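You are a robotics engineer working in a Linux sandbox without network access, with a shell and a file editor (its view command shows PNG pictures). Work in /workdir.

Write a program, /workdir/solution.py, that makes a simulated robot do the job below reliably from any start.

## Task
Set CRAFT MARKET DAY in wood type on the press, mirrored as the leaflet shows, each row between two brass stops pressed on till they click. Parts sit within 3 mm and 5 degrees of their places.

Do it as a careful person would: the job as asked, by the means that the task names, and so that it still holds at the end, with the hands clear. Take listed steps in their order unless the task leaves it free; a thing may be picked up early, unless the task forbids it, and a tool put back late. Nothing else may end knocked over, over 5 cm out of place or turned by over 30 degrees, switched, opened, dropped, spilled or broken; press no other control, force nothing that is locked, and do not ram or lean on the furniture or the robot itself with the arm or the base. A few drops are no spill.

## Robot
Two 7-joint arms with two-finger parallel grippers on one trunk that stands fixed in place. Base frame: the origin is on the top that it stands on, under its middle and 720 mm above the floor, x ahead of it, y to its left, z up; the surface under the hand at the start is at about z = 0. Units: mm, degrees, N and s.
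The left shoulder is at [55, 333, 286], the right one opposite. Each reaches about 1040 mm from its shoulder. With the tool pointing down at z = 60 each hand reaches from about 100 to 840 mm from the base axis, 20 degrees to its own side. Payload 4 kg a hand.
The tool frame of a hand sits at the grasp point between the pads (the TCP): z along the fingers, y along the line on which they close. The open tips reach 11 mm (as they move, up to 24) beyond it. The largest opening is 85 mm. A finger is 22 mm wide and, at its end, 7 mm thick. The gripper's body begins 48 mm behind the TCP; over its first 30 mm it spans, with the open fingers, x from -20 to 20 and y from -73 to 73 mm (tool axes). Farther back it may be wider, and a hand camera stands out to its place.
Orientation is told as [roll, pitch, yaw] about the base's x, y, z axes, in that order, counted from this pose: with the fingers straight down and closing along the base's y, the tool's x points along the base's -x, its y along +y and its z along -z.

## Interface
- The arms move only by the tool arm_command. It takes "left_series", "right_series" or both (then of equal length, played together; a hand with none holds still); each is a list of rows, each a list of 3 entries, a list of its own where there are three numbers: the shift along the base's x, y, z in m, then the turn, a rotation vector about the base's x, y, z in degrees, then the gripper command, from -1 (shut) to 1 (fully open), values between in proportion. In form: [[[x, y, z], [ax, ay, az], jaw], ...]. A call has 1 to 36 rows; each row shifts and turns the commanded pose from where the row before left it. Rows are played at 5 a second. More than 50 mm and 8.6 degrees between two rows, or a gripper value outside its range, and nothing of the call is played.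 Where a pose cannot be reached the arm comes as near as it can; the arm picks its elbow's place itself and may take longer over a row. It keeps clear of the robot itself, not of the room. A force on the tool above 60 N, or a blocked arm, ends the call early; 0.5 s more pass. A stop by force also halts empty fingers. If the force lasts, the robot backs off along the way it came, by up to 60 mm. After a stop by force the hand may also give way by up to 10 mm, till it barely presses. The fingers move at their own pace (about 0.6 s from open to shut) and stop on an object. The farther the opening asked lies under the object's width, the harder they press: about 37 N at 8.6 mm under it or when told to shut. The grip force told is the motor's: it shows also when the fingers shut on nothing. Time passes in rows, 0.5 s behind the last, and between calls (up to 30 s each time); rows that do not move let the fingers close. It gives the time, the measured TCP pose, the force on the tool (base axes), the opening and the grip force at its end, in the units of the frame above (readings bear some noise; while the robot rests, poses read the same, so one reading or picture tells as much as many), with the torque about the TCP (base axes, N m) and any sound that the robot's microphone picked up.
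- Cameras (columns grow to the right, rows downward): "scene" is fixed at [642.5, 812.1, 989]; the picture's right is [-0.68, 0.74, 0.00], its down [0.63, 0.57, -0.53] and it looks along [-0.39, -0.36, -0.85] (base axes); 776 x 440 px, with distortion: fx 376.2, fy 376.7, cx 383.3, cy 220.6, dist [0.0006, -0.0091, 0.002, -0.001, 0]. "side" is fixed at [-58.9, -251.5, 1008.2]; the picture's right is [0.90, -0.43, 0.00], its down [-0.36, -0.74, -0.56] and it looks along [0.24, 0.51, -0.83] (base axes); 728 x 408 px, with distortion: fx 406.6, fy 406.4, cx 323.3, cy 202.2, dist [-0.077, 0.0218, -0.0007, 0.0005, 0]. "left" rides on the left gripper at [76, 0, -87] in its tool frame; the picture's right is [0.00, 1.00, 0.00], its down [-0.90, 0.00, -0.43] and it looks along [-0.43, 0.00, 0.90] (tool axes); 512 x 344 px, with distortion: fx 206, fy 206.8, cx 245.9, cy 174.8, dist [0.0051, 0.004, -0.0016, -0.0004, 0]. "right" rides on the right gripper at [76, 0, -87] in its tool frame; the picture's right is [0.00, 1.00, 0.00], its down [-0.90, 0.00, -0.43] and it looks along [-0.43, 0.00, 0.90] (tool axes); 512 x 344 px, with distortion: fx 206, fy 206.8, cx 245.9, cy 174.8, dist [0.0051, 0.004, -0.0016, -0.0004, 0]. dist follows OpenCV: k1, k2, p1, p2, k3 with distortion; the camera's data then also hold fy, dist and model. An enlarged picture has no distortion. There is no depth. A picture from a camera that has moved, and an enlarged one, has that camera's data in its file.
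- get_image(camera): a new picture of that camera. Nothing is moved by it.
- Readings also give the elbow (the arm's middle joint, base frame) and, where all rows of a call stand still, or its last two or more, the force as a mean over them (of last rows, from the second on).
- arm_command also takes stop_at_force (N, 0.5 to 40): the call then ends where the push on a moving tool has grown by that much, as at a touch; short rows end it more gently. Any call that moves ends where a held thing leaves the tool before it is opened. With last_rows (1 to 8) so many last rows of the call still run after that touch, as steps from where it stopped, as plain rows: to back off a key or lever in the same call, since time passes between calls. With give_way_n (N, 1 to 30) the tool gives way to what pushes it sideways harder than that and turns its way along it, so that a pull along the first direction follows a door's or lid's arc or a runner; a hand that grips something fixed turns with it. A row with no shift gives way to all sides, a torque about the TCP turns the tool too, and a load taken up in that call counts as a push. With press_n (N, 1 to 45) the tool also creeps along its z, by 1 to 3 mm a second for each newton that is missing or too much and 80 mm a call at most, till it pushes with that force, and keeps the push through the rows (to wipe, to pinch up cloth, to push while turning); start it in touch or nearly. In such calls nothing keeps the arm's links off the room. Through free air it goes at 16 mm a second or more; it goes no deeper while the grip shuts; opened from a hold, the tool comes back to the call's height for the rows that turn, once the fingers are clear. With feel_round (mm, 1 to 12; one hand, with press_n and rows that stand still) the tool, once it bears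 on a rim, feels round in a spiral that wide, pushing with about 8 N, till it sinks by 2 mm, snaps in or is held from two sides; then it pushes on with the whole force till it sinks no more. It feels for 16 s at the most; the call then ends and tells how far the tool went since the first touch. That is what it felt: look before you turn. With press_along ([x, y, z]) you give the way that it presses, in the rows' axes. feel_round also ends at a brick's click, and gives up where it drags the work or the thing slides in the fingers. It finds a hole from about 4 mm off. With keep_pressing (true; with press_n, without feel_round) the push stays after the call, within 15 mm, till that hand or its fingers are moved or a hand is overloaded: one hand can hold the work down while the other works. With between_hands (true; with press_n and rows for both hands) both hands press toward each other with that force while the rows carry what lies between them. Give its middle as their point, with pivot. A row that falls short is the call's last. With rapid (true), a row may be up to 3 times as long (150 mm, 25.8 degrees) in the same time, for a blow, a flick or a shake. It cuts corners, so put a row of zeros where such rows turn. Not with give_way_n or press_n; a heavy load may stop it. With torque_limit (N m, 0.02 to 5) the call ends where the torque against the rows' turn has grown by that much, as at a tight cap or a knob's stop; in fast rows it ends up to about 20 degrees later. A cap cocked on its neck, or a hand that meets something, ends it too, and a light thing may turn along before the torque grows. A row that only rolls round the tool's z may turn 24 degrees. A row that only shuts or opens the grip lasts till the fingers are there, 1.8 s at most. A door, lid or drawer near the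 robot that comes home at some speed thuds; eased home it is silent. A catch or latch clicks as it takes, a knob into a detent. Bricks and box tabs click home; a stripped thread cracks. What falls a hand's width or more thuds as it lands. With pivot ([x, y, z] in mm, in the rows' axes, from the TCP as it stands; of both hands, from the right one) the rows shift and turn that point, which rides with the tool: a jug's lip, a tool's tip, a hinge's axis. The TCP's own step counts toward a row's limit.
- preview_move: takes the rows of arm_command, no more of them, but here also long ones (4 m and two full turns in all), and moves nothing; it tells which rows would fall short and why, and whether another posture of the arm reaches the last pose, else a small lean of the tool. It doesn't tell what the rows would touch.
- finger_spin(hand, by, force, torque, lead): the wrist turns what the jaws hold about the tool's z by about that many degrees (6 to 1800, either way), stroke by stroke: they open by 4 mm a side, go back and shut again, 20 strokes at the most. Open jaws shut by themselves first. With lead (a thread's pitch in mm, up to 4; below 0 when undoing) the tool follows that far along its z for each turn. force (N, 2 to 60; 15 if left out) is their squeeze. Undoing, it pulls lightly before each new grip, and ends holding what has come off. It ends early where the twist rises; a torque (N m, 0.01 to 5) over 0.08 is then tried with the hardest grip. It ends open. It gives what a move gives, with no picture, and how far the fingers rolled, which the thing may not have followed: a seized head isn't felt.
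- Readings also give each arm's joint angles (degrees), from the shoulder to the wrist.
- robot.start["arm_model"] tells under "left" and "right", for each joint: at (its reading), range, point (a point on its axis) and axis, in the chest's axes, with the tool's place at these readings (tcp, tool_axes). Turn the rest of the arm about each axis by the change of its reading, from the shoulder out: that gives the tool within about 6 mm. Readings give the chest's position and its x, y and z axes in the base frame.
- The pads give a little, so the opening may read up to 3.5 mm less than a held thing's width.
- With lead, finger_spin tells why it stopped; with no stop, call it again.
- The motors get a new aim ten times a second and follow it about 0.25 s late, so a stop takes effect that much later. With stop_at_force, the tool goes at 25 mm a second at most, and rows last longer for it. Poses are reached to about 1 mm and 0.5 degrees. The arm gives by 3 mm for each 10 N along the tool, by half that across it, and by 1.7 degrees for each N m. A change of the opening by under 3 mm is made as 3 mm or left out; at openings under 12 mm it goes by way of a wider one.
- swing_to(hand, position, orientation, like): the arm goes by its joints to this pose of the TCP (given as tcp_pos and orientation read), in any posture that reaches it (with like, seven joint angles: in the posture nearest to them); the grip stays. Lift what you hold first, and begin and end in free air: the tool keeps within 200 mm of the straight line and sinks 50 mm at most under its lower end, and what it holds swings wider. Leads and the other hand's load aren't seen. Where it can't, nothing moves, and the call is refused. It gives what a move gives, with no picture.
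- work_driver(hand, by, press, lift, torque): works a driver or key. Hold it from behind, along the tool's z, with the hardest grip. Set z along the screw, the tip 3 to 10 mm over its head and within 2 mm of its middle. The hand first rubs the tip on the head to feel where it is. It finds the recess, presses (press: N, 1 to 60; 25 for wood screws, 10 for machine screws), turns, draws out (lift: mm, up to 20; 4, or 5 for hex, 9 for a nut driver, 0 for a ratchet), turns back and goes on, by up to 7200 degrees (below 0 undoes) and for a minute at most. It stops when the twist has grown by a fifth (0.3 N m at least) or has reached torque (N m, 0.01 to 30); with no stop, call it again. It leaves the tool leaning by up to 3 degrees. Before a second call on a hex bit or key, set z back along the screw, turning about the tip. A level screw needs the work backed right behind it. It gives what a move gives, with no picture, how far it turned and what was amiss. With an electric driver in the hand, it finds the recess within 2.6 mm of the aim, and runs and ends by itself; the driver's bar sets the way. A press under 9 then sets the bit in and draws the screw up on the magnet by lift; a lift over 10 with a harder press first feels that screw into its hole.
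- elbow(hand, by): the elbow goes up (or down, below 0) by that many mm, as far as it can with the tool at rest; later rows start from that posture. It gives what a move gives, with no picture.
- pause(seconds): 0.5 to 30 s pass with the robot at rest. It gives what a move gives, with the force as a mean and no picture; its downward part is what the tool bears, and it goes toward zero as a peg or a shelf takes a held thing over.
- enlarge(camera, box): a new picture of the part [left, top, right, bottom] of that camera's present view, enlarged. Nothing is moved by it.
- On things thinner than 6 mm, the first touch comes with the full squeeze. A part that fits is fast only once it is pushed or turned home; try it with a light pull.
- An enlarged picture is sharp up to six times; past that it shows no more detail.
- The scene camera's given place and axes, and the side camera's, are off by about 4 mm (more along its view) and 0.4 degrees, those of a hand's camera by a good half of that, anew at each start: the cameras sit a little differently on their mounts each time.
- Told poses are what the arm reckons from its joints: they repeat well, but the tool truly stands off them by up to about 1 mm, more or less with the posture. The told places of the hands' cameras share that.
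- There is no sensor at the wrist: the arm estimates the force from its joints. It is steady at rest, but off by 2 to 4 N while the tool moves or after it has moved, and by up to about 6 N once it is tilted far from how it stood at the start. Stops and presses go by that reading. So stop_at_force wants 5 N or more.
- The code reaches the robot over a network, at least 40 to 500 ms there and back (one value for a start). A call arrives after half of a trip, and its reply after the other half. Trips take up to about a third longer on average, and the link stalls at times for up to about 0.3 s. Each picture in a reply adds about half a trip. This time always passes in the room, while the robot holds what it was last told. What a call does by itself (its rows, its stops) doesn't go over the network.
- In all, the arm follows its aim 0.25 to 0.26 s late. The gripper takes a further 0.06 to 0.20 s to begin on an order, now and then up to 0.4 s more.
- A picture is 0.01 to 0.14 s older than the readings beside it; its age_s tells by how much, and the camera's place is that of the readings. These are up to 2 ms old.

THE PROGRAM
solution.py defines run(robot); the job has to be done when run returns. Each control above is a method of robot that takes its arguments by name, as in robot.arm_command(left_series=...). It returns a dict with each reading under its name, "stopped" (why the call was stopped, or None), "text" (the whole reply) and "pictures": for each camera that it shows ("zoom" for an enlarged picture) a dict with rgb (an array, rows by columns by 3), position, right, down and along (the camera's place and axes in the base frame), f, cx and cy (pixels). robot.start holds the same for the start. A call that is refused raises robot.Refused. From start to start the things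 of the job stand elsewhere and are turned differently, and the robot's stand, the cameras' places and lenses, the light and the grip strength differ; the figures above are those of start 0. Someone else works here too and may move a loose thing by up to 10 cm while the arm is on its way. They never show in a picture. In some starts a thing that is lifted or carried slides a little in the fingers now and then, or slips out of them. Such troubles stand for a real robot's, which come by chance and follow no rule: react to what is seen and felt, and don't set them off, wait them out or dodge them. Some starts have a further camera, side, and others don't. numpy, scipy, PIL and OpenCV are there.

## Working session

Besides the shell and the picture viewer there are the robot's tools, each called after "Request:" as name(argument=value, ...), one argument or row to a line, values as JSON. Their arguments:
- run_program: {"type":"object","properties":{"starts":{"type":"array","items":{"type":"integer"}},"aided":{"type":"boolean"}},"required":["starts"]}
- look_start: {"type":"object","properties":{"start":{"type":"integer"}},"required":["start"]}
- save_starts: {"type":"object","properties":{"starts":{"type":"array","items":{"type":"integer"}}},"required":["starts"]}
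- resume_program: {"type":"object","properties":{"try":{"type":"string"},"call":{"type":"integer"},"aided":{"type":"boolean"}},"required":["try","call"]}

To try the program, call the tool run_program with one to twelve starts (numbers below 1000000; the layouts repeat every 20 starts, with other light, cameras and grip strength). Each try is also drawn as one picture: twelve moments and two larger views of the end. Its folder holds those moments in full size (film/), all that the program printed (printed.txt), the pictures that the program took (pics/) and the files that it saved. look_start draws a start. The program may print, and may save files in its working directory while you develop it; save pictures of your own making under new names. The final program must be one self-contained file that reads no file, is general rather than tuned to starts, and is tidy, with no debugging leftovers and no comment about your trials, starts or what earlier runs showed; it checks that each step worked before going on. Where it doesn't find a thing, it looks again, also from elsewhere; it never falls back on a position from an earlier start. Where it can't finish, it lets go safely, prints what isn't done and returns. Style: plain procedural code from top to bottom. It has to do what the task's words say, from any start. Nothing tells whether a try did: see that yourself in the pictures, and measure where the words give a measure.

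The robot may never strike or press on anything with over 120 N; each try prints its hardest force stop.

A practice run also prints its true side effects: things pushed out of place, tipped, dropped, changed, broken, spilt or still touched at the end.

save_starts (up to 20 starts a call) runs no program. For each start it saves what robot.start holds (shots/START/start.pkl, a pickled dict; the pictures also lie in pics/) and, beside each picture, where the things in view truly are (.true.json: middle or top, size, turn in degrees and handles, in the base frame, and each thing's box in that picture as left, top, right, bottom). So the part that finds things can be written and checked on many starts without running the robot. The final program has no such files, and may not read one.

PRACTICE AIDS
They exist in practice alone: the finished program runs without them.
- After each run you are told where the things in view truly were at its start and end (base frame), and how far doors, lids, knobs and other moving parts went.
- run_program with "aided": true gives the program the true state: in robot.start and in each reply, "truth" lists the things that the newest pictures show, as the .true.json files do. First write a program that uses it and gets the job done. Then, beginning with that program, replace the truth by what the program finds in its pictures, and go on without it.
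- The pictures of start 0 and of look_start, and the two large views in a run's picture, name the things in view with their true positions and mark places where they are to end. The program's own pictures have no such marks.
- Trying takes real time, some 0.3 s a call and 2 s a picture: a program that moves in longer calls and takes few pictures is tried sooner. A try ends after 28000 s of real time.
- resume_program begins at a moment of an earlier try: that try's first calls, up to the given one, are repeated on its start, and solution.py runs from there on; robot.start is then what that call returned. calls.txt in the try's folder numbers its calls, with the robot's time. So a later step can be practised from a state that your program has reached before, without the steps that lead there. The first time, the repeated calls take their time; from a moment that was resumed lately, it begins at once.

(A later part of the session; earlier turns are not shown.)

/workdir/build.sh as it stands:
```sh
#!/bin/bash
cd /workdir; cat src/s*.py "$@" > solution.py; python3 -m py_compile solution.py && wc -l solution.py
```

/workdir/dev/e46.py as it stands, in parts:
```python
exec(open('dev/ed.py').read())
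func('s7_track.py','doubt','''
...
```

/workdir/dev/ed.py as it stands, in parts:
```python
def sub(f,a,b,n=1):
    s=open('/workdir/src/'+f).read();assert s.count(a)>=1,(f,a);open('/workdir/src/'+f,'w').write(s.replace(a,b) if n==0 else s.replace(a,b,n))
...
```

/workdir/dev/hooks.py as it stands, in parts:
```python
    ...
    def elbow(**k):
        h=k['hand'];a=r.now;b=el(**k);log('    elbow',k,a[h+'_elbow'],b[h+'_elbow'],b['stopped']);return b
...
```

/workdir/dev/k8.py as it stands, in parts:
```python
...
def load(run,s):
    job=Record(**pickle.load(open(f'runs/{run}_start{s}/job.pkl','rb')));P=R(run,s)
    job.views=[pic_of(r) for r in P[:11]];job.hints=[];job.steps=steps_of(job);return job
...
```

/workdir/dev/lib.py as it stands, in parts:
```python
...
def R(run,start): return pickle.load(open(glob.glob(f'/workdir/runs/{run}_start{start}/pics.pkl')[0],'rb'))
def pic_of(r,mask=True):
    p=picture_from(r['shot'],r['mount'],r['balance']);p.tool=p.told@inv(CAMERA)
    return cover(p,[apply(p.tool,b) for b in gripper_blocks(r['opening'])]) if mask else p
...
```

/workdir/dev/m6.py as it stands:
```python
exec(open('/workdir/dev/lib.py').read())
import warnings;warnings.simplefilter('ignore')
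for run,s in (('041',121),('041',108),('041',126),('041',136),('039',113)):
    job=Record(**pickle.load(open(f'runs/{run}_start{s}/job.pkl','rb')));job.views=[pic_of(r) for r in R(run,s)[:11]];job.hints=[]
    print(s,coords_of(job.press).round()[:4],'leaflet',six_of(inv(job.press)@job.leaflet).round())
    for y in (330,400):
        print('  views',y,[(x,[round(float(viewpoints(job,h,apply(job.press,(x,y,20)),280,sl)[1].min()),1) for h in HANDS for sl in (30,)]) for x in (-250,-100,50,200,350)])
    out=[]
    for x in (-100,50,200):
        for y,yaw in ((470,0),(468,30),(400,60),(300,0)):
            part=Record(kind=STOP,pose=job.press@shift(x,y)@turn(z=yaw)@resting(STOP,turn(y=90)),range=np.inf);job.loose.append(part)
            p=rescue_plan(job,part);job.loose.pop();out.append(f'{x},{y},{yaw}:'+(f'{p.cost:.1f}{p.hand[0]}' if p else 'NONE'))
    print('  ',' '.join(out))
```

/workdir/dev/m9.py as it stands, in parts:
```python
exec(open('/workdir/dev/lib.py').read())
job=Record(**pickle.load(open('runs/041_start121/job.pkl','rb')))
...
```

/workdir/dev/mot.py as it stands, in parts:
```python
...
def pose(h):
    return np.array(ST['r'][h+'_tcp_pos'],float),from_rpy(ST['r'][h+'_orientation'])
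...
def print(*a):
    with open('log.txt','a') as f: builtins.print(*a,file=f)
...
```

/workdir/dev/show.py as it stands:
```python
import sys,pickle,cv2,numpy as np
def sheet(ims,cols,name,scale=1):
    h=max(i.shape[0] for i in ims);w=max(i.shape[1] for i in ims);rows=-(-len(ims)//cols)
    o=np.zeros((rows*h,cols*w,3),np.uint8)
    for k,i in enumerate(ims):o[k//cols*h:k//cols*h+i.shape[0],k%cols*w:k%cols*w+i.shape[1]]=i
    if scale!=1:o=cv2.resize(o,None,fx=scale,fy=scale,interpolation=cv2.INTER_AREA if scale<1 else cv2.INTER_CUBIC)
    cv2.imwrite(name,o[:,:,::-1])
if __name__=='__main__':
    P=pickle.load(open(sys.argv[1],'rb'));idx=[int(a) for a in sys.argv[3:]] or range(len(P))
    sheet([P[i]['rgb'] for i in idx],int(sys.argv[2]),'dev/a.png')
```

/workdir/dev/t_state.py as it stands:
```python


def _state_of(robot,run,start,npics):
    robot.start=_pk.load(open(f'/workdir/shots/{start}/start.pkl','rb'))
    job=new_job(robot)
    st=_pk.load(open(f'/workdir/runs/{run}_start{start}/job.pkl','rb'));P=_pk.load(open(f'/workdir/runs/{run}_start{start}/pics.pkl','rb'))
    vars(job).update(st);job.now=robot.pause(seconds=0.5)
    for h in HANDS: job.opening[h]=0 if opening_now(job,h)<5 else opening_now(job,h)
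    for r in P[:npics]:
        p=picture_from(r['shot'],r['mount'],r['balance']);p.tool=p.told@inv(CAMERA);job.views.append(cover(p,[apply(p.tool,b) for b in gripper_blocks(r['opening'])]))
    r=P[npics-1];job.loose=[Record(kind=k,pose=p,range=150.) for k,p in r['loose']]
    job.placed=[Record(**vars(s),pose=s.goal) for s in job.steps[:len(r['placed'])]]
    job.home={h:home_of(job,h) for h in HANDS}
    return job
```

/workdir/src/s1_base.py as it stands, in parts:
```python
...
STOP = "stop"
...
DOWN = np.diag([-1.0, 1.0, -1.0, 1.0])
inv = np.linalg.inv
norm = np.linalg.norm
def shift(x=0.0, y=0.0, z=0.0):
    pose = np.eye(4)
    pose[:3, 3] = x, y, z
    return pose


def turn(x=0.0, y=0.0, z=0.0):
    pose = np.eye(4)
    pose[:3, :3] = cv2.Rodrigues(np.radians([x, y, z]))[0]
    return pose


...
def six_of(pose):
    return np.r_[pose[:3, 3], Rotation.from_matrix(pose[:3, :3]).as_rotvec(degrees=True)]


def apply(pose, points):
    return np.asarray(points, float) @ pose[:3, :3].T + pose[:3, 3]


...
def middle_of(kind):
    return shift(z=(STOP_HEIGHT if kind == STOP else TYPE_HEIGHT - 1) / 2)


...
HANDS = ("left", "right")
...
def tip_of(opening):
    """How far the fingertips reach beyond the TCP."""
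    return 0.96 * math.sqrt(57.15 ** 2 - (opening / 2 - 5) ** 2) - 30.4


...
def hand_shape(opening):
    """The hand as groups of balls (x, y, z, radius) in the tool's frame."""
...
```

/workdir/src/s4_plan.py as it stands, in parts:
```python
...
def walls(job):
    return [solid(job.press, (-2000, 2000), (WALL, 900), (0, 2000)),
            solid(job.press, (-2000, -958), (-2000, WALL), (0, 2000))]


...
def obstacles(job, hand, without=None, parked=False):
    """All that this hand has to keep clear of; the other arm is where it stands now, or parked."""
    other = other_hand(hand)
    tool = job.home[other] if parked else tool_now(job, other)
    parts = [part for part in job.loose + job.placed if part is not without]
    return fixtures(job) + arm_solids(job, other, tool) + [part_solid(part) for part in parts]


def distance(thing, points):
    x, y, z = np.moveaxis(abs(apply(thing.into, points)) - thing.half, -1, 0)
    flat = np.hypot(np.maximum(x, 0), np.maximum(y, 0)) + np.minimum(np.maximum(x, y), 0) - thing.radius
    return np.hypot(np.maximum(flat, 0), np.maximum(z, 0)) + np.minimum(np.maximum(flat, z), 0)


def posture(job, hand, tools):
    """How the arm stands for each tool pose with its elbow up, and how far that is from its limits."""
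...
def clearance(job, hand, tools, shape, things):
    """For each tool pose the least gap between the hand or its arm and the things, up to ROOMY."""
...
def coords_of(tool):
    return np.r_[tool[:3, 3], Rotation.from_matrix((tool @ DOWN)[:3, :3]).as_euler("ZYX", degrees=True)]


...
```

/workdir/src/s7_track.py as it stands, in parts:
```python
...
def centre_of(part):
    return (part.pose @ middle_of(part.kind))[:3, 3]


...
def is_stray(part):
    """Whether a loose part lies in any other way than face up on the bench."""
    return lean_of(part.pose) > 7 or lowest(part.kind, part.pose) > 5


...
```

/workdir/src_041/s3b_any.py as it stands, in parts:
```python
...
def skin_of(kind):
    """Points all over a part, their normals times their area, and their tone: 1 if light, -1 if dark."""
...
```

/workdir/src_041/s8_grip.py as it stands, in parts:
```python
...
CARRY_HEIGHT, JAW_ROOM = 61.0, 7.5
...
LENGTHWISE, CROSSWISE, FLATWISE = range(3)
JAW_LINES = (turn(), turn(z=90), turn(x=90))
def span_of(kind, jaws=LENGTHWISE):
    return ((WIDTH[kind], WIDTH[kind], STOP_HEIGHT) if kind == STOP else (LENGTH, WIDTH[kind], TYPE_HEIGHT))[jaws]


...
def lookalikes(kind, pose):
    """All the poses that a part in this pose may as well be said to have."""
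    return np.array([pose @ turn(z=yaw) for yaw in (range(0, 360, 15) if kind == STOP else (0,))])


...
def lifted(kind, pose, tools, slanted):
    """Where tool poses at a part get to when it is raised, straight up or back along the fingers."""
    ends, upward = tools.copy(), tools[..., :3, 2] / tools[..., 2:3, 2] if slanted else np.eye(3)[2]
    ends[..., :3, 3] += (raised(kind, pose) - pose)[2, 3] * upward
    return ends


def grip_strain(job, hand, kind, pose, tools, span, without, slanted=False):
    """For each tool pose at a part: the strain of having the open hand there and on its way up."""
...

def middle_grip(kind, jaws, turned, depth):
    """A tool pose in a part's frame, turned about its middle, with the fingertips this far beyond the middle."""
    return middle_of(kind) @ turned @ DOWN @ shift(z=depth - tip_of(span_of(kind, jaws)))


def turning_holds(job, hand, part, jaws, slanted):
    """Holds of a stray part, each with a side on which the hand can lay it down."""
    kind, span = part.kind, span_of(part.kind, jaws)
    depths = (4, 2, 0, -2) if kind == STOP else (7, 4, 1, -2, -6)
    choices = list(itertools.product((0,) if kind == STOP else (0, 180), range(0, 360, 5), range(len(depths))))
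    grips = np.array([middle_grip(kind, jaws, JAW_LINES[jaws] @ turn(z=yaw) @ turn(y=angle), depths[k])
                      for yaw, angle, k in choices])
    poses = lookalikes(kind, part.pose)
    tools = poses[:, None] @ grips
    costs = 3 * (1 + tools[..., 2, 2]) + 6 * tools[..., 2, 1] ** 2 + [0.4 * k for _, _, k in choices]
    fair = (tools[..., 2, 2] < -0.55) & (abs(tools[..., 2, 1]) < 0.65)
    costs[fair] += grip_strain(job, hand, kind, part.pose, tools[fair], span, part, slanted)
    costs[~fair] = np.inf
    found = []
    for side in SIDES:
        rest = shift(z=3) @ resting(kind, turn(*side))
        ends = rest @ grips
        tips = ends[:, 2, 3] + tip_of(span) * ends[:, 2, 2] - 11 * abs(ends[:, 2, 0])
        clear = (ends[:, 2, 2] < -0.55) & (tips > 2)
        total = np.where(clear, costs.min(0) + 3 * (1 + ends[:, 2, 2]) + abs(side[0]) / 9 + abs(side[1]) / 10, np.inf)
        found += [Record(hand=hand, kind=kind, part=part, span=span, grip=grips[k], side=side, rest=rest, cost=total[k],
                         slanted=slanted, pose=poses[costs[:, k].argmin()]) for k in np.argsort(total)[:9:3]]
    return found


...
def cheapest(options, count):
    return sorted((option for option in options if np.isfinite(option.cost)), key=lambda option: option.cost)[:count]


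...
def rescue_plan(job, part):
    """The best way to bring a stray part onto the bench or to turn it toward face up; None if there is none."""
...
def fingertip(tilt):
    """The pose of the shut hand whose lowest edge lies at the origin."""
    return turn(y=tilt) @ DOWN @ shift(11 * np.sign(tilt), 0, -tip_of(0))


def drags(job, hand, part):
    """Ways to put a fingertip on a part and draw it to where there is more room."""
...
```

```bash
cd /workdir && cat dev/hooks.py | head -120; ls runs/045_start121
```

```text
import pickle as _pk, time as _tm, traceback as _tb
np.set_printoptions(precision=2,suppress=True,linewidth=200)
_LOG=open('log.txt','a',buffering=1);_PICS=[];_J=[None];_T0=_tm.time()
def log(*a):
    j=_J[0];print(f"[{j.now['clock'] if j else 0:6.1f} {_tm.time()-_T0:4.0f} p{len(_PICS)}]",*a,file=_LOG)
def _wrap(name,after,before=None):
    f=globals()[name]
    def g(*a,**k):
        if before: before(*a,**k)
        r=f(*a,**k);after(r,*a,**k);return r
    globals()[name]=g
_LAST=[None];_REF=[np.eye(4)];_FITLOG=[False]
def _newjob(r,robot):
    _J[0]=r;e=robot.enlarge
    def enlarge(**k): _LAST[0]=e(**k);return _LAST[0]
    robot.enlarge=enlarge;el=robot.elbow;sw=robot.swing_to
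    def elbow(**k):
        h=k['hand'];a=r.now;b=el(**k);log('    elbow',k,a[h+'_elbow'],b[h+'_elbow'],b['stopped']);return b
    def swing_to(**k): log('!swing',k);return sw(**k)
    pa=robot.pause
    def pause(**k):
        a=r.now;b=pa(**k);log('! play SLIP',r.held and (r.held.kind,_pp(r,tool_now(r,r.held.hand)),a[r.held.hand+'_gripper_width'],b[r.held.hand+'_gripper_width']));return b
    robot.elbow=elbow;robot.swing_to=swing_to;robot.pause=pause
_wrap('new_job',_newjob)
def _look(r,job,hand,*a,**k):
    shot=dict(_LAST[0]['pictures']['zoom'])
    _PICS.append(dict(shot=shot,hand=hand,mount=job.mount[hand].copy(),balance=job.balance[hand].copy(),opening=opening_now(job,hand),press=job.press.copy(),truth=_LAST[0].get('truth'),leaflet=job.leaflet,
        placed=[(p.kind,p.pose.copy()) for p in job.placed],loose=[(p.kind,p.pose.copy()) for p in job.loose],fits=[]));r.index=len(_PICS)-1
_wrap('look',_look)
import warnings
warnings.showwarning=lambda m,c,f,l,*a,**k:log('! WARNING',str(m)[:80],f[-30:],l,[x.name for x in _tb.extract_stack()[-6:-2]])
def _pp(job,pose): return coords_of(inv(job.press)@pose).round()
def _play(r,job,hand,rows,**k):
    n=job.now;extra=[l[:150] for l in n['text'].split('\n') if not l.startswith(("left","right","clock","chest","stops so far","hardest press"))]
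    d=(inv(job.press)[:3,:3]@(tool_now(job,hand)-_REF[0])[:3,3])
    if k: log('    play',hand,{a:b for a,b in k.items() if a!='press_along'},d,n[hand+'_ft_force'],n[hand+'_gripper_width'],[e[:60] for e in extra])
    elif not r or extra: log('!   play',hand,_pp(job,tool_now(job,hand)),n[hand+'_ft_force'],n[hand+'_gripper_width'],extra)
_wrap('play',_play)
_wrap('travel',lambda r,job,hand,goal,*a,**k:log('   travel' if r else '!  travel',hand,_pp(job,goal),r,np.round(job.now[hand+'_joint angles']),k.get('climb','')))
def can_follow(job,hand,waypoints):
    reply=job.robot.preview_move(**{hand+"_series":rows_through(job,hand,steps_along(waypoints,400,60))})
    ok="fall short" not in reply["text"]
    if not ok: log('!   preview',hand,waypoints.round().astype(int).tolist(),reply['text'][:200].replace('\n',' '))
    return ok
_fit=fit
def fit(pics,pose,edges_of,*a,**k):
    r=_fit(pics,pose,edges_of,*a,**k);pic=pics[0]
    if _FITLOG[0]:
        if _FITLOG[0] is True: log('    fit',six_of(inv(pose)@r[0]),round(r[1],2))
        if hasattr(pic,'index'): _PICS[pic.index]['fits'].append((r[0],edges_of(pic,r[0])))
    return r
def _logged(name):
    f=globals()[name]
    def g(*a,**k):
        _FITLOG[0]=True
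        try: return f(*a,**k)
        finally: _FITLOG[0]=False
    globals()[name]=g
_logged('sight');_logged('in_place')
_fh=find_held
def find_held(pic,kind,e):
    _FITLOG[0]=False;r=_fh(pic,kind,e);_FITLOG[0]=True;log('    held',six_of(inv(e)@r[0]),round(r[1],2));_PICS[pic.index]['fits'].append((r[0],part_edges(kind)(pic,r[0])));return r
def _state(job):
    st={k:v for k,v in vars(job).items() if k not in('robot','views','lens')};st['now']={k:v for k,v in job.now.items() if k not in('pictures','truth')};return st
def _plan(r,job,kind,goal):
    if r is None: log('!plan None',kind);_pk.dump(_state(job),open('stuck.pkl','wb'));return
    _REF[0]=r.start@r.grip
    log(' plan' if r.final else '!plan relay',kind,r.hand,round(r.cost,2),r.span,coords_of(r.grip).round(),_pp(job,r.start@r.grip),_pp(job,r.end@r.grip))
_wrap('choose_plan',_plan)
_wrap('work_on',lambda *a:None,lambda job,step:log('STEP',step.name))
def _resc(r,job,part):
    log('!stray',part.kind,six_of(inv(job.press)@part.pose).round(),'lean',round(lean_of(part.pose)),'low',round(lowest(part.kind,part.pose),1));_plan(r,job,part.kind,None)
_wrap('rescue_plan',_resc)
_ANY=[]
def _any(r,pics,known,things,kinds,spot):
    log('!match_any',kinds,apply(inv(_J[0].press),spot).round(),[p.index for p in pics],r and (r.kind,(r.pose@middle_of(r.kind))[:3,3].round(1),round(lean_of(r.pose)),round(r.share,2)))
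    _ANY.append(([p.index for p in pics],known,kinds,spot,r));_pk.dump(_ANY,open('any.pkl','wb'))
    if r:
        for p in pics: _PICS[p.index]['fits'].append((r.pose,stray_edges(r.kind)(p,r.pose)))
_wrap('match_anyhow',_any)
def _again(r,job,pic,part):
    log('  again' if r else '! again',part.kind,r and six_of(inv(part.pose)@r.pose))
    if r: _PICS[pic.index]['fits'].append((r.pose,stray_edges(r.kind)(pic,r.pose)))
_wrap('see_again',_again)
_wrap('clearing_plan',lambda r,job,p:log('! clearing',r and r.kind))
_wrap('examine',lambda *a:None,lambda job,spot:log('! examine',apply(inv(job.press),spot)[:2].round()))
_wrap('take_back',lambda r,job,part:log('! take_back',part.name))
_wrap('pick_up',lambda r,job,p:log('  picked' if r else '! picked',r,opening_now(job,p.hand),six_of(p.in_hand@p.grip)))
def _sight(r,job,p):
    if r is None: log('! sight failed')
    else: _REF[0]=r@inv(p.in_hand);d=six_of(p.in_hand@p.grip);log('! slid' if norm(d[:3])>4 or norm(d[3:])>4 else '  sight',six_of(inv(p.end)@r),'in hand',d)
_wrap('sight',_sight)
for _n in('seat_letter','seat_stop','deliver','press_home','lay_down','carry','can_deliver'): _wrap(_n,lambda r,*a,_n=_n,**k:(r is None or r is False or r is np.False_) and log('! '+_n,r))
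_wrap('in_place',lambda r,job,pic,part:log('  in_place',part.kind,r,six_of(inv(part.goal)@part.pose)))
_wrap('scan',lambda r,job,t,*d,**k:log(' scan',apply(inv(job.press),t).round(),r is not None,missing(job),len(job.loose),[apply(inv(job.press),h)[:2].round().tolist() for h in job.hints]))
_wrap('doubt',lambda *a:None,lambda job,p:log('! doubt',p.kind))
_wrap('free_hand',lambda *a:None,lambda job:job.held and log('! free_hand',is_holding(job,job.held),_pp(job,tool_now(job,job.held.hand))))
_wrap('get_ready',lambda r,job:_pk.dump(_state(job),open('job.pkl','wb')))
_run=run
def run(robot):
    try: _run(robot)
    except Exception: print(_tb.format_exc());log('!',_tb.format_exc())
    log('END');_pk.dump(_PICS,open('pics.pkl','wb'))
def _loud(name):
    f=globals()[name]
    def g(*a,**k):
        try: return f(*a,**k)
        except Exception: log('!',_tb.format_exc());raise
    globals()[name]=g
_loud('set_type');_loud('get_ready')
_wrap('drag_out',lambda r,job,p:log('! drag_out',p.kind,r))
calls.txt
film
film.png
log.txt
pics
pics.pkl
printed.txt
solution.py
stuck.pkl
```

```bash
cd /workdir && cat > dev/m7.py <<'E'
exec(open('/workdir/dev/lib.py').read())
import warnings;warnings.simplefilter('ignore')
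job=Record(**pickle.load(open('runs/045_start121/stuck.pkl','rb')));job.views=[pic_of(r) for r in R('041',121)[:11]]
part=[p for p in job.loose if p.kind==STOP and is_stray(p)][0]
print(apply(inv(job.press),centre_of(part)),inv(job.press)@part.pose, coords_of(job.press), 'leaflet',six_of(inv(job.press)@job.leaflet).round())
print({h:apply(inv(job.press),job.shoulder[h]) for h in HANDS})
for hand in HANDS:
    things=obstacles(job,hand,part,parked=True)
    # grips along the axis
    for jaws in (LENGTHWISE,FLATWISE):
        span=span_of(STOP,jaws)
        grips=np.array([middle_grip(STOP,jaws,JAW_LINES[jaws]@turn(y=a),d) for a in range(0,360,5) for d in (4,2,0,-2)])
        tools=(lookalikes(STOP,part.pose)[:,None]@grips).reshape(-1,4,4)
        tools=tools[(tools[:,2,2]<-.4)&(abs(tools[:,2,1])<.65)]
        arm=posture(job,hand,tools)
        ok=(arm.stretch>4)&(arm.winding>2)
        c=clearance(job,hand,tools,hand_shape(round(span+JAW_ROOM)),things)
        print(hand,jaws,len(tools),ok.sum(),c[ok].max() if ok.any() else None)
        for k in np.argsort(-np.where(ok,c,-99))[:4]:
            print('   ',coords_of(inv(job.press)@tools[k]).round(),c[k].round(1),[ (i,round(float(clearance(job,hand,tools[k:k+1],hand_shape(round(span+JAW_ROOM)),[t])[0]),1)) for i,t in enumerate(things) if clearance(job,hand,tools[k:k+1],hand_shape(round(span+JAW_ROOM)),[t])[0]<5][:5], distance(walls(job)[0],arm.elbow[k]).round())
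E
python3 dev/m7.py
```

```text
[235.31 479.97  10.14] [[ -0.    -0.03   1.   228.32]
 [  0.     1.     0.03 479.78]
 [ -1.     0.    -0.    10.14]
 [  0.     0.     0.     1.  ]] [239.57 300.04   0.    90.02   0.   180.  ] leaflet [-348.  198.    0.    0.    0.   15.]
{'left': array([ -30.01, -179.43,  285.8 ]), 'right': array([ 629.99, -179.97,  285.8 ])}
left 0 1048 408 -6.023213902109319
    [ 241.  470.   27. -171.  -13.  -31.] -6.0 [(0, -6.0), (26, -14.0)] 364.0
    [241. 470.  27.   9.  13.  31.] -6.0 [(0, -6.0), (26, -14.0)] 364.0
    [219. 477.  21. -19. -52.  25.] -6.1 [(0, -6.1), (26, -18.1)] 272.0
    [219. 477.  21. 161.  52. -25.] -6.1 [(0, -6.1), (26, -18.1)] 272.0
left 2 2592 672 -6.21342548542043
    [235. 476.  32. -88.  10.  -0.] -6.2 [(26, -6.2)] 324.0
    [235. 476.  32. -88.  10.  -0.] -6.2 [(26, -6.2)] 324.0
    [235. 476.  32. -88.  10.  -0.] -6.2 [(26, -6.2)] 324.0
    [235. 476.  32. -88.  10.  -0.] -6.2 [(26, -6.2)] 324.0
right 0 1048 280 -6.022420284611684
    [230. 470.  27.  -6. -13.  31.] -6.0 [(0, -6.0), (26, -13.4)] 378.0
    [230. 470.  27. 174.  13. -31.] -6.0 [(0, -6.0), (26, -13.4)] 378.0
    [ 241.  470.   27. -171.  -13.  -31.] -6.0 [(0, -6.0), (26, -14.0)] 360.0
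    [241. 470.  27.   9.  13.  31.] -6.0 [(0, -6.0), (26, -14.0)] 360.0
right 2 2592 672 -2.14810855858957
    [236. 463.  30. -88.  40.  -0.] -2.1 [(0, 4.8), (26, -2.1)] 391.0
    [236. 463.  30. -88.  40.  -0.] -2.1 [(0, 4.8), (26, -2.1)] 391.0
    [236. 463.  30. -88.  40.  -0.] -2.1 [(0, 4.8), (26, -2.1)] 391.0
    [236. 463.  30. -88.  40.  -0.] -2.1 [(0, 4.8), (26, -2.1)] 391.0
```

```bash
cd /workdir && cat >> dev/m7.py <<'E'
print('drags')
for hand in HANDS:
    things, (points, normals, _) = obstacles(job, hand, part, parked=True), skin_of(part.kind)
    skin = apply(part.pose, points) + (0, 0, 2)
    tops = skin[normals @ part.pose[2, :3] > 0.8 * norm(normals, axis=1)]
    choices = list(itertools.product(tops[::len(tops) // 25 + 1], range(0, 360, 15), (-25, 0, 25, 40, 55)))
    tools = np.array([shift(*top) @ turn(z=yaw) @ fingertip(tilt) for top, yaw, tilt in choices])
    arm=posture(job,hand,tools);ok=(arm.stretch>4)&(arm.winding>2)
    c=clearance(job,hand,tools,hand_shape(0),things)
    print(hand,len(tops),len(tools),ok.sum(),c[ok].max())
    for k in np.argsort(-np.where(ok,c,-99))[:4]:
        print('   ',coords_of(inv(job.press)@tools[k]).round(),c[k].round(1),[ (i,round(float(clearance(job,hand,tools[k:k+1],hand_shape(0),[t])[0]),1)) for i,t in enumerate(things) if clearance(job,hand,tools[k:k+1],hand_shape(0),[t])[0]<5][:5], distance(walls(job)[0],arm.elbow[k]).round())
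    print(len(drags(job,hand,part)),[ (round(d.cost,1),d.way.round()) for d in cheapest(drags(job,hand,part),3)])
E
python3 dev/m7.py | sed -n '/drags/,$p'
```

```text
drags
left 12 1440 733 -2.6332485446258715
    [240. 467.  44. -45.  55.  -0.] -2.6 [(26, -2.6)] 379.0
    [243. 467.  44. -45.  55.  -0.] -2.7 [(26, -2.7)] 379.0
    [247. 467.  44. -45.  55.  -0.] -2.8 [(26, -2.8)] 380.0
    [250. 467.  44. -45.  55.  -0.] -2.9 [(26, -2.9)] 381.0
0 []
right 12 1440 312 -2.537194618712874
    [ 227.  463.   44. -105.   55.    0.] -2.5 [(26, -2.5)] 415.0
    [ 230.  463.   44. -105.   55.    0.] -2.6 [(26, -2.6)] 414.0
    [ 234.  464.   44. -105.   55.    0.] -2.7 [(26, -2.7)] 414.0
    [ 237.  464.   44. -105.   55.    0.] -2.8 [(26, -2.8)] 413.0
0 []
```

```bash
cd /workdir && cat > dev/m8.py <<'E'
exec(open('/workdir/dev/lib.py').read())
import warnings;warnings.simplefilter('ignore')
job=Record(**pickle.load(open('runs/045_start121/stuck.pkl','rb')));job.views=[pic_of(r) for r in R('041',121)[:11]]
part=[p for p in job.loose if p.kind==STOP and is_stray(p)][0]
c=apply(inv(job.press),centre_of(part))
for hand in HANDS:
  things=obstacles(job,hand,part,parked=True)
  for yaw in (-88,92):
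    for tilt in (-50,-45,-40,-30,-20,-15,-10,10,15,20,30,40,45,50):
        if (tilt>0)!=(yaw<0): continue
        row=[]
        for aside in (-6,-3,0,3,6):
            t=job.press@shift(*c)@turn(z=yaw)@turn(y=tilt)@DOWN@shift(aside,0,-tip_of(14))
            a=posture(job,hand,t[None]);row.append(round(float(clearance(job,hand,t[None],hand_shape(22),things)[0]),1))
        print(hand,yaw,tilt,'stretch',a.stretch.round(),'wind',a.winding.round(),row)
E
python3 dev/m8.py
```

```text
left -88 10 stretch [67.] wind [155.] [-69.6, -72.5, -75.5, -6.3, -9.3]
left -88 15 stretch [93.] wind [155.] [-58.5, -61.4, -64.3, -6.1, -9.0]
left -88 20 stretch [103.] wind [154.] [-47.0, -49.8, -52.6, -55.4, -8.5]
left -88 30 stretch [29.] wind [140.] [-23.2, -25.8, -28.4, -31.0, -7.2]
left -88 40 stretch [-44.] wind [88.] [-0.6, -1.2, -3.5, -5.8, -8.1]
left -88 45 stretch [-80.] wind [67.] [-1.7, 0.4, -0.2, -2.3, -4.4]
left -88 50 stretch [-117.] wind [54.] [-2.7, -0.4, 0.5, -1.4, -3.3]
left 92 -50 stretch [-124.] wind [28.] [-3.3, -1.4, -1.0, -3.3, -5.6]
left 92 -45 stretch [-87.] wind [27.] [-4.4, -2.3, -0.2, 0.4, -1.7]
left 92 -40 stretch [-51.] wind [25.] [-5.5, -3.2, -0.9, 1.3, -0.6]
left 92 -30 stretch [22.] wind [23.] [-7.2, -4.6, -2.0, 0.6, 1.9]
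left 92 -20 stretch [95.] wind [22.] [-8.5, -7.9, -5.1, -2.2, 0.6]
left 92 -15 stretch [104.] wind [22.] [-9.0, -6.1, -16.6, -13.7, -10.8]
left 92 -10 stretch [78.] wind [22.] [-9.3, -6.3, -28.1, -25.1, -22.2]
right -88 10 stretch [7.] wind [151.] [-69.6, -72.5, -75.5, -6.3, -9.3]
right -88 15 stretch [32.] wind [151.] [-58.5, -61.4, -64.3, -6.1, -9.0]
right -88 20 stretch [56.] wind [151.] [-47.0, -49.8, -52.6, -55.4, -8.5]
right -88 30 stretch [78.] wind [146.] [-23.2, -25.8, -28.4, -31.0, -7.2]
right -88 40 stretch [6.] wind [112.] [-0.6, -1.2, -3.5, -5.8, -8.1]
right -88 45 stretch [-29.] wind [93.] [-1.7, 0.4, -0.2, -2.3, -4.4]
right -88 50 stretch [-64.] wind [76.] [-2.7, -0.4, 0.5, -1.4, -3.3]
right 92 -50 stretch [-70.] wind [30.] [-3.3, -1.4, -1.0, -3.3, -5.6]
right 92 -45 stretch [-35.] wind [29.] [-4.4, -2.3, -0.2, 0.4, -1.7]
right 92 -40 stretch [-1.] wind [28.] [-5.5, -3.2, -0.9, 1.3, -0.6]
right 92 -30 stretch [70.] wind [26.] [-7.2, -4.6, -2.0, 0.6, 1.9]
right 92 -20 stretch [66.] wind [25.] [-8.5, -7.9, -5.1, -2.2, 0.6]
right 92 -15 stretch [42.] wind [25.] [-9.0, -6.1, -16.6, -13.7, -10.8]
right 92 -10 stretch [17.] wind [25.] [-9.3, -6.3, -28.1, -25.1, -22.2]
```

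```bash
cd /workdir && cat > dev/e1.py <<'E'
exec(open('dev/ed.py').read())
f='src/s8_grip.py'
sub(f,'''def middle_grip(kind, jaws, turned, depth):
    """A tool pose in a part's frame, turned about its middle, with the fingertips this far beyond the middle."""
    return middle_of(kind) @ turned @ DOWN @ shift(z=depth - tip_of(span_of(kind, jaws)))''','''def middle_grip(kind, jaws, turned, depth, aside=0):
    """A tool pose in a part's frame, turned about its middle, with the fingertips this far beyond the middle."""
    return middle_of(kind) @ turned @ DOWN @ shift(aside, 0, depth - tip_of(span_of(kind, jaws)))''')
sub(f,'''    depths = (4, 2, 0, -2) if kind == STOP else (7, 4, 1, -2, -6)
    choices = list(itertools.product((0,) if kind == STOP else (0, 180), range(0, 360, 5), range(len(depths))))
    grips = np.array([middle_grip(kind, jaws, JAW_LINES[jaws] @ turn(z=yaw) @ turn(y=angle), depths[k])''','''    bites = [(depth, 0) for depth in ((4, 2, 0, -2) if kind == STOP else (7, 4, 1, -2, -6))] + [(0, 6), (0, -6)]
    choices = list(itertools.product((0,) if kind == STOP else (0, 180), range(0, 360, 5), range(len(bites))))
    grips = np.array([middle_grip(kind, jaws, JAW_LINES[jaws] @ turn(z=yaw) @ turn(y=angle), *bites[k])''')
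E
cat dev/ed.py; python3 dev/e1.py && time python3 dev/m6.py; cat dev/t_r3.py
```

```text
def sub(f,a,b,n=1):
    s=open('/workdir/src/'+f).read();assert s.count(a)>=1,(f,a);open('/workdir/src/'+f,'w').write(s.replace(a,b) if n==0 else s.replace(a,b,n))
def func(f,name,new):
    import re
    s=open('/workdir/src/'+f).read();m=re.search(r'^def '+name+r'\(.*?(?=^(?:def |@|# ---|[A-Z_]+ = )|\Z)',s,re.S|re.M);assert m,(f,name)
    open('/workdir/src/'+f,'w').write(s[:m.start()]+(new.strip('\n')+'\n\n\n' if new else '')+s[m.end():])
def _run(robot):
    job=_state_of(robot,'041',121,31)
    job.last_seen[STOP]=apply(job.press,(200,380,20));look_for(job,STOP,12)
    keep=job.steps[:3]+job.steps[-3:]
    globals()["open_steps"]=lambda job:[s for s in keep if all(s.name!=p.name for p in job.placed)]
    try: set_type(job)
    except Trouble as t: print('Gave up',t)
    for p in job.loose:
        if p.kind==STOP: print(six_of(inv(job.press)@p.pose@middle_of(STOP)).round(),round(lean_of(p.pose)))
    for h in HANDS: park(job,h)Traceback (most recent call last):
  File "/workdir/dev/e1.py", line 3, in <module>
    sub(f,'''def middle_grip(kind, jaws, turned, depth):
    ~~~^^^^^^^^^^^^^^^^^^^^^^^^^^^^^^^^^^^^^^^^^^^^^^^^^
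        """A tool pose in a part's frame, turned about its middle, with the fingertips this far beyond the middle."""
        ^^^^^^^^^^^^^^^^^^^^^^^^^^^^^^^^^^^^^^^^^^^^^^^^^^^^^^^^^^^^^^^^^^^^^^^^^^^^^^^^^^^^^^^^^^^^^^^^^^^^^^^^^^^^^
        return middle_of(kind) @ turned @ DOWN @ shift(z=depth - tip_of(span_of(kind, jaws)))''','''def middle_grip(kind, jaws, turned, depth, aside=0):
        ^^^^^^^^^^^^^^^^^^^^^^^^^^^^^^^^^^^^^^^^^^^^^^^^^^^^^^^^^^^^^^^^^^^^^^^^^^^^^^^^^^^^^^^^^^^^^^^^^^^^^^^^^^^^^^^^^^^^^^^^^^^^^^^^^^^^^^^^^^^^^^^^
        """A tool pose in a part's frame, turned about its middle, with the fingertips this far beyond the middle."""
        ^^^^^^^^^^^^^^^^^^^^^^^^^^^^^^^^^^^^^^^^^^^^^^^^^^^^^^^^^^^^^^^^^^^^^^^^^^^^^^^^^^^^^^^^^^^^^^^^^^^^^^^^^^^^^
        return middle_of(kind) @ turned @ DOWN @ shift(aside, 0, depth - tip_of(span_of(kind, jaws)))''')
        ^^^^^^^^^^^^^^^^^^^^^^^^^^^^^^^^^^^^^^^^^^^^^^^^^^^^^^^^^^^^^^^^^^^^^^^^^^^^^^^^^^^^^^^^^^^^^^^^^
  File "<string>", line 2, in sub
FileNotFoundError: [Errno 2] No such file or directory: '/workdir/src/src/s8_grip.py'
```

```bash
cd /workdir && sed -i "s#f='src/s8_grip.py'#f='s8_grip.py'#" dev/e1.py && python3 dev/e1.py && time python3 dev/m6.py && cat >> dev/m7.py <<'E'
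p=rescue_plan(job,part);print('PLAN',p and (p.hand,p.cost,coords_of(inv(job.press)@p.start@p.grip).round(),p.slanted))
E
sed -i 's/^job=Record(\*\*pickle.load(open(.runs\/045_start121\/stuck.pkl.,.rb.)));/&job.hints=[];/' dev/m7.py; python3 dev/m7.py | tail -1
```

```text
121 [240. 300.   0.  90.] leaflet [-348.  198.    0.    0.    0.   15.]
  views 330 [(-250, [inf, inf]), (-100, [0.0, 0.0]), (50, [0.0, 0.0]), (200, [0.0, 0.0]), (350, [0.0, 0.0])]
  views 400 [(-250, [inf, inf]), (-100, [0.0, 0.0]), (50, [0.0, 0.0]), (200, [0.0, 0.0]), (350, [0.0, 0.0])]
   -100,470,0:NONE -100,468,30:16.9r -100,400,60:12.4l -100,300,0:6.3r 50,470,0:14.6r 50,468,30:14.3r 50,400,60:11.6l 50,300,0:6.2l 200,470,0:13.8r 200,468,30:13.9l 200,400,60:11.5l 200,300,0:5.9l
108 [290. 350.   0.  90.] leaflet [-432.  225.    0.    0.    0.   -5.]
  views 330 [(-250, [inf, inf]), (-100, [0.0, 0.0]), (50, [0.0, 0.0]), (200, [0.0, 0.0]), (350, [0.0, 0.0])]
  views 400 [(-250, [inf, inf]), (-100, [0.0, 0.0]), (50, [0.0, 0.0]), (200, [0.0, 0.0]), (350, [0.0, 0.0])]
   -100,470,0:NONE -100,468,30:NONE -100,400,60:11.8l -100,300,0:6.3l 50,470,0:NONE 50,468,30:14.4r 50,400,60:11.5l 50,300,0:6.0l 200,470,0:13.4r 200,468,30:13.9l 200,400,60:11.4l 200,300,0:5.8l
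126 [ 290. -351.    0.   90.] leaflet [-308.  258.    0.    0.    0.    6.]
  views 330 [(-250, [inf, inf]), (-100, [inf, 2.0]), (50, [0.0, 0.0]), (200, [0.1, 0.0]), (350, [inf, 0.0])]
  views 400 [(-250, [inf, inf]), (-100, [inf, 1.4]), (50, [0.0, 0.0]), (200, [0.4, 0.0]), (350, [inf, 0.0])]
   -100,470,0:NONE -100,468,30:NONE -100,400,60:NONE -100,300,0:NONE 50,470,0:NONE 50,468,30:NONE 50,400,60:11.7r 50,300,0:6.0r 200,470,0:NONE 200,468,30:13.9r 200,400,60:11.5r 200,300,0:5.8r
136 [350.  11.   0.   0.] leaflet [-416.  234.    0.    0.    0.    7.]
  views 330 [(-250, [inf, inf]), (-100, [0.1, 0.0]), (50, [0.0, 0.0]), (200, [0.0, 0.8]), (350, [4.8, 4.2])]
  views 400 [(-250, [inf, inf]), (-100, [0.0, 0.0]), (50, [0.0, 0.0]), (200, [0.0, 0.6]), (350, [inf, 2.7])]
   -100,470,0:13.7r -100,468,30:14.5l -100,400,60:12.8r -100,300,0:6.0l 50,470,0:15.2l 50,468,30:NONE 50,400,60:12.7l 50,300,0:11.6l 200,470,0:NONE 200,468,30:NONE 200,400,60:14.5l 200,300,0:12.1l
113 [290. 299.   0.  90.] leaflet [-428.  213.    0.    0.    0.    3.]
  views 330 [(-250, [inf, inf]), (-100, [0.0, 0.0]), (50, [0.0, 0.0]), (200, [0.0, 0.0]), (350, [0.0, 0.0])]
  views 400 [(-250, [inf, inf]), (-100, [0.0, 0.0]), (50, [0.0, 0.0]), (200, [0.0, 0.0]), (350, [0.0, 0.0])]
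   -100,470,0:NONE -100,468,30:NONE -100,400,60:11.7l -100,300,0:5.9l 50,470,0:NONE 50,468,30:14.2r 50,400,60:11.6l 50,300,0:6.1l 200,470,0:13.6r 200,468,30:13.9l 200,400,60:11.5l 200,300,0:6.0r
PLAN None
real	2m14.037s
user	2m12.665s
sys	0m0.837s
```

```bash
cd /workdir && cat > dev/m8.py <<'E'
exec(open('/workdir/dev/lib.py').read())
import warnings;warnings.simplefilter('ignore')
job=Record(**pickle.load(open('runs/045_start121/stuck.pkl','rb')));job.views=[pic_of(r) for r in R('041',121)[:11]];job.hints=[]
part=[p for p in job.loose if p.kind==STOP and is_stray(p)][0]
c=apply(inv(job.press),centre_of(part))
for hand in HANDS:
  things=obstacles(job,hand,part,parked=True)
  t=job.press@shift(*c)@turn(z=91.7)@turn(y=-30)@DOWN@shift(6,0,-tip_of(14))
  for sl in (False,True):
    e=lifted(STOP,part.pose,t[None],sl);a=posture(job,hand,e)
    print(hand,sl,grip_strain(job,hand,STOP,part.pose,t[None],14,part,sl),clearance(job,hand,e,hand_shape(22),things),a.stretch,a.winding)
    o=turning_holds(job,hand,part,FLATWISE,sl);print([(h.side,round(h.cost,1)) for h in cheapest(o,5)])
E
python3 dev/m8.py
```

```text
left False [2.61] [3.29] [48.55] [22.2]
[]
left True [2.61] [10.] [34.28] [24.35]
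[]
right False [1.94] [3.29] [96.07] [25.5]
[]
right True [1.9] [10.] [80.44] [27.85]
[]
```

```bash
cd /workdir && cat > dev/e1.py <<'E'
exec(open('dev/ed.py').read())
f='s8_grip.py'
sub(f,'''    choices = list(itertools.product((0,) if kind == STOP else (0, 180), range(0, 360, 5), range(len(bites))))
''','''    yaws = (0,) if (kind, jaws) == (STOP, LENGTHWISE) else (0, 180)
    choices = list(itertools.product(yaws, range(0, 360, 5), range(len(bites))))
''')
E
python3 dev/e1.py; time python3 dev/m7.py | tail -1; ./build.sh dev/hooks.py dev/t_state.py dev/t_r3.py
```

```text
PLAN ('right', np.float64(14.464759535658818), array([236., 464.,  30.,  92., -25.,   0.]), False)
2411 solution.py
real	0m6.225s
user	0m6.123s
sys	0m0.186s
```

Request:
resume_program(
  try="041_start121",
  call=174,
  aided=true,
)

```text
start 121: the program ran to its end; ended at 582 s after 252 calls; force stops 0; side effects: none; picture: runs/046_start121/film.png
truly, at the start (base frame, mm): wooden letter c middle [31.0, 657.0, 12.0], turned -109.0 degrees; wooden letter r middle [241.0, -167.0, 12.0], turned -57.0 degrees; wooden letter a middle [309.0, 669.0, 12.0], turned -62.0 degrees; wooden letter f middle [115.0, -161.0, 12.0], turned -93.0 degrees; wooden letter t middle [31.0, 565.0, 12.0], turned -101.0 degrees; wooden letter m middle [72.0, -93.0, 12.0], turned -65.0 degrees; wooden letter a middle [326.0, 753.0, 12.0], turned -90.0 degrees; wooden letter r middle [297.0, -90.0, 12.0], turned 156.0 degrees; wooden letter k middle [230.0, 693.0, 12.0], turned -70.0 degrees; wooden letter e middle [446.0, 66.0, 12.0], turned -129.0 degrees; wooden letter t middle [312.0, 589.0, 12.0], turned -127.0 degrees; wooden letter d middle [214.0, -9.0, 12.0], turned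 -83.0 degrees; wooden letter a middle [107.0, 38.0, 12.0], turned -97.0 degrees; wooden letter y middle [131.0, 607.0, 12.0], turned -85.0 degrees; brass stop middle [179.0, 82.0, 7.0], turned -104.0 degrees; brass stop middle [226.0, 93.0, 7.0], turned -93.0 degrees
truly, at the end (base frame, mm): wooden letter c middle [31.0, 657.0, 12.0], turned -109.0 degrees; wooden letter r middle [241.0, -167.0, 12.0], turned -57.0 degrees; wooden letter a middle [309.0, 669.0, 12.0], turned -62.0 degrees; wooden letter f middle [115.0, -161.0, 12.0], turned -93.0 degrees; wooden letter t middle [31.0, 565.0, 12.0], turned -101.0 degrees; wooden letter m middle [72.0, -93.0, 12.0], turned -65.0 degrees; wooden letter a middle [326.0, 753.0, 12.0], turned -90.0 degrees; wooden letter r middle [297.0, -90.0, 12.0], turned 156.0 degrees; wooden letter k middle [230.0, 693.0, 12.0], turned -70.0 degrees; wooden letter e middle [446.0, 66.0, 12.0], turned -129.0 degrees; wooden letter t middle [312.0, 589.0, 12.0], turned -127.0 degrees; wooden letter d middle [214.0, -9.0, 12.0], turned -83.0 degrees; wooden letter a middle [107.0, 38.0, 12.0], turned -97.0 degrees; wooden letter y middle [131.0, 607.0, 12.0], turned -85.0 degrees; brass stop middle [240.0, 183.0, 32.0], turned -135.0 degrees; brass stop middle [312.0, 210.0, 32.0], turned -123.0 degrees
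```

```bash
cd /workdir && cat runs/046_start121/printed.txt; grep -E '!|STEP|END' runs/046_start121/log.txt | cut -c1-190 | head -60
```

```text
[  86.5    1 p0] ! play SLIP None
[ 276.8    4 p1] STEP the right stop of CRAFT
[ 316.0   43 p5] STEP the right stop of MARKET
[ 344.7   74 p9] STEP the right stop of DAY
[ 383.5  113 p13] STEP the left stop of CRAFT
[ 420.4  153 p17] STEP the left stop of MARKET
[ 448.3  186 p21] STEP the left stop of DAY
[ 448.3  187 p21] !plan None stop
[ 448.3  187 p21] ! doubt stop
[ 467.0  209 p23] !stray stop [ 242.  481.   10.  126.    2. -126.] lean 90 low -0.0
[ 467.0  209 p23] !plan relay stop right 14.89 14.0 [25. -4.  7. 95.  0. 90.] [235. 465.  30.  92. -25.   0.] [318. 197.  38.  60.   5.   0.]
[ 498.2  241 p24] STEP the left stop of DAY
[ 500.9  246 p25] !stray stop [327. 198.  10. -24. -88. -24.] lean 90 low 0.0
[ 500.9  246 p25] !plan relay stop left 5.58 20 [20.  0. 24.  0. 50.  0.] [307. 210.  30. -30. -40.   0.] [297. 110.  27. -30.  50.   0.]
[ 523.0  266 p26] ! play SLIP ('stop', array([300., 140.,  87., -30.,  23.,   0.]), 0.0, 0.0)
[ 524.6  266 p26] !   play left [300. 139.  87. -30.  23.  -0.] [0.7, 1.5, -0.7] 0.0 []
[ 524.6  266 p26] !  travel left [297. 110.  84. -30.  50.   0.] False [  83.   48.   40.   94.   -9.   56. -106.] 0
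[ 524.6  266 p26] ! carry False
[ 524.6  266 p26] ! lay_down False
[ 524.6  266 p26] ! free_hand False [300. 139.  87. -30.  23.  -0.]
[ 528.8  270 p27] STEP the left stop of DAY
[ 581.6  321 p31] END
```

```bash
cd /workdir && awk 'length>120' src/s*.py; python3 dev/unused.py; rm -rf src_046; cp -r src src_046; ./build.sh dev/hooks.py
```

```text
unused global _
unused def run
2387 solution.py
```

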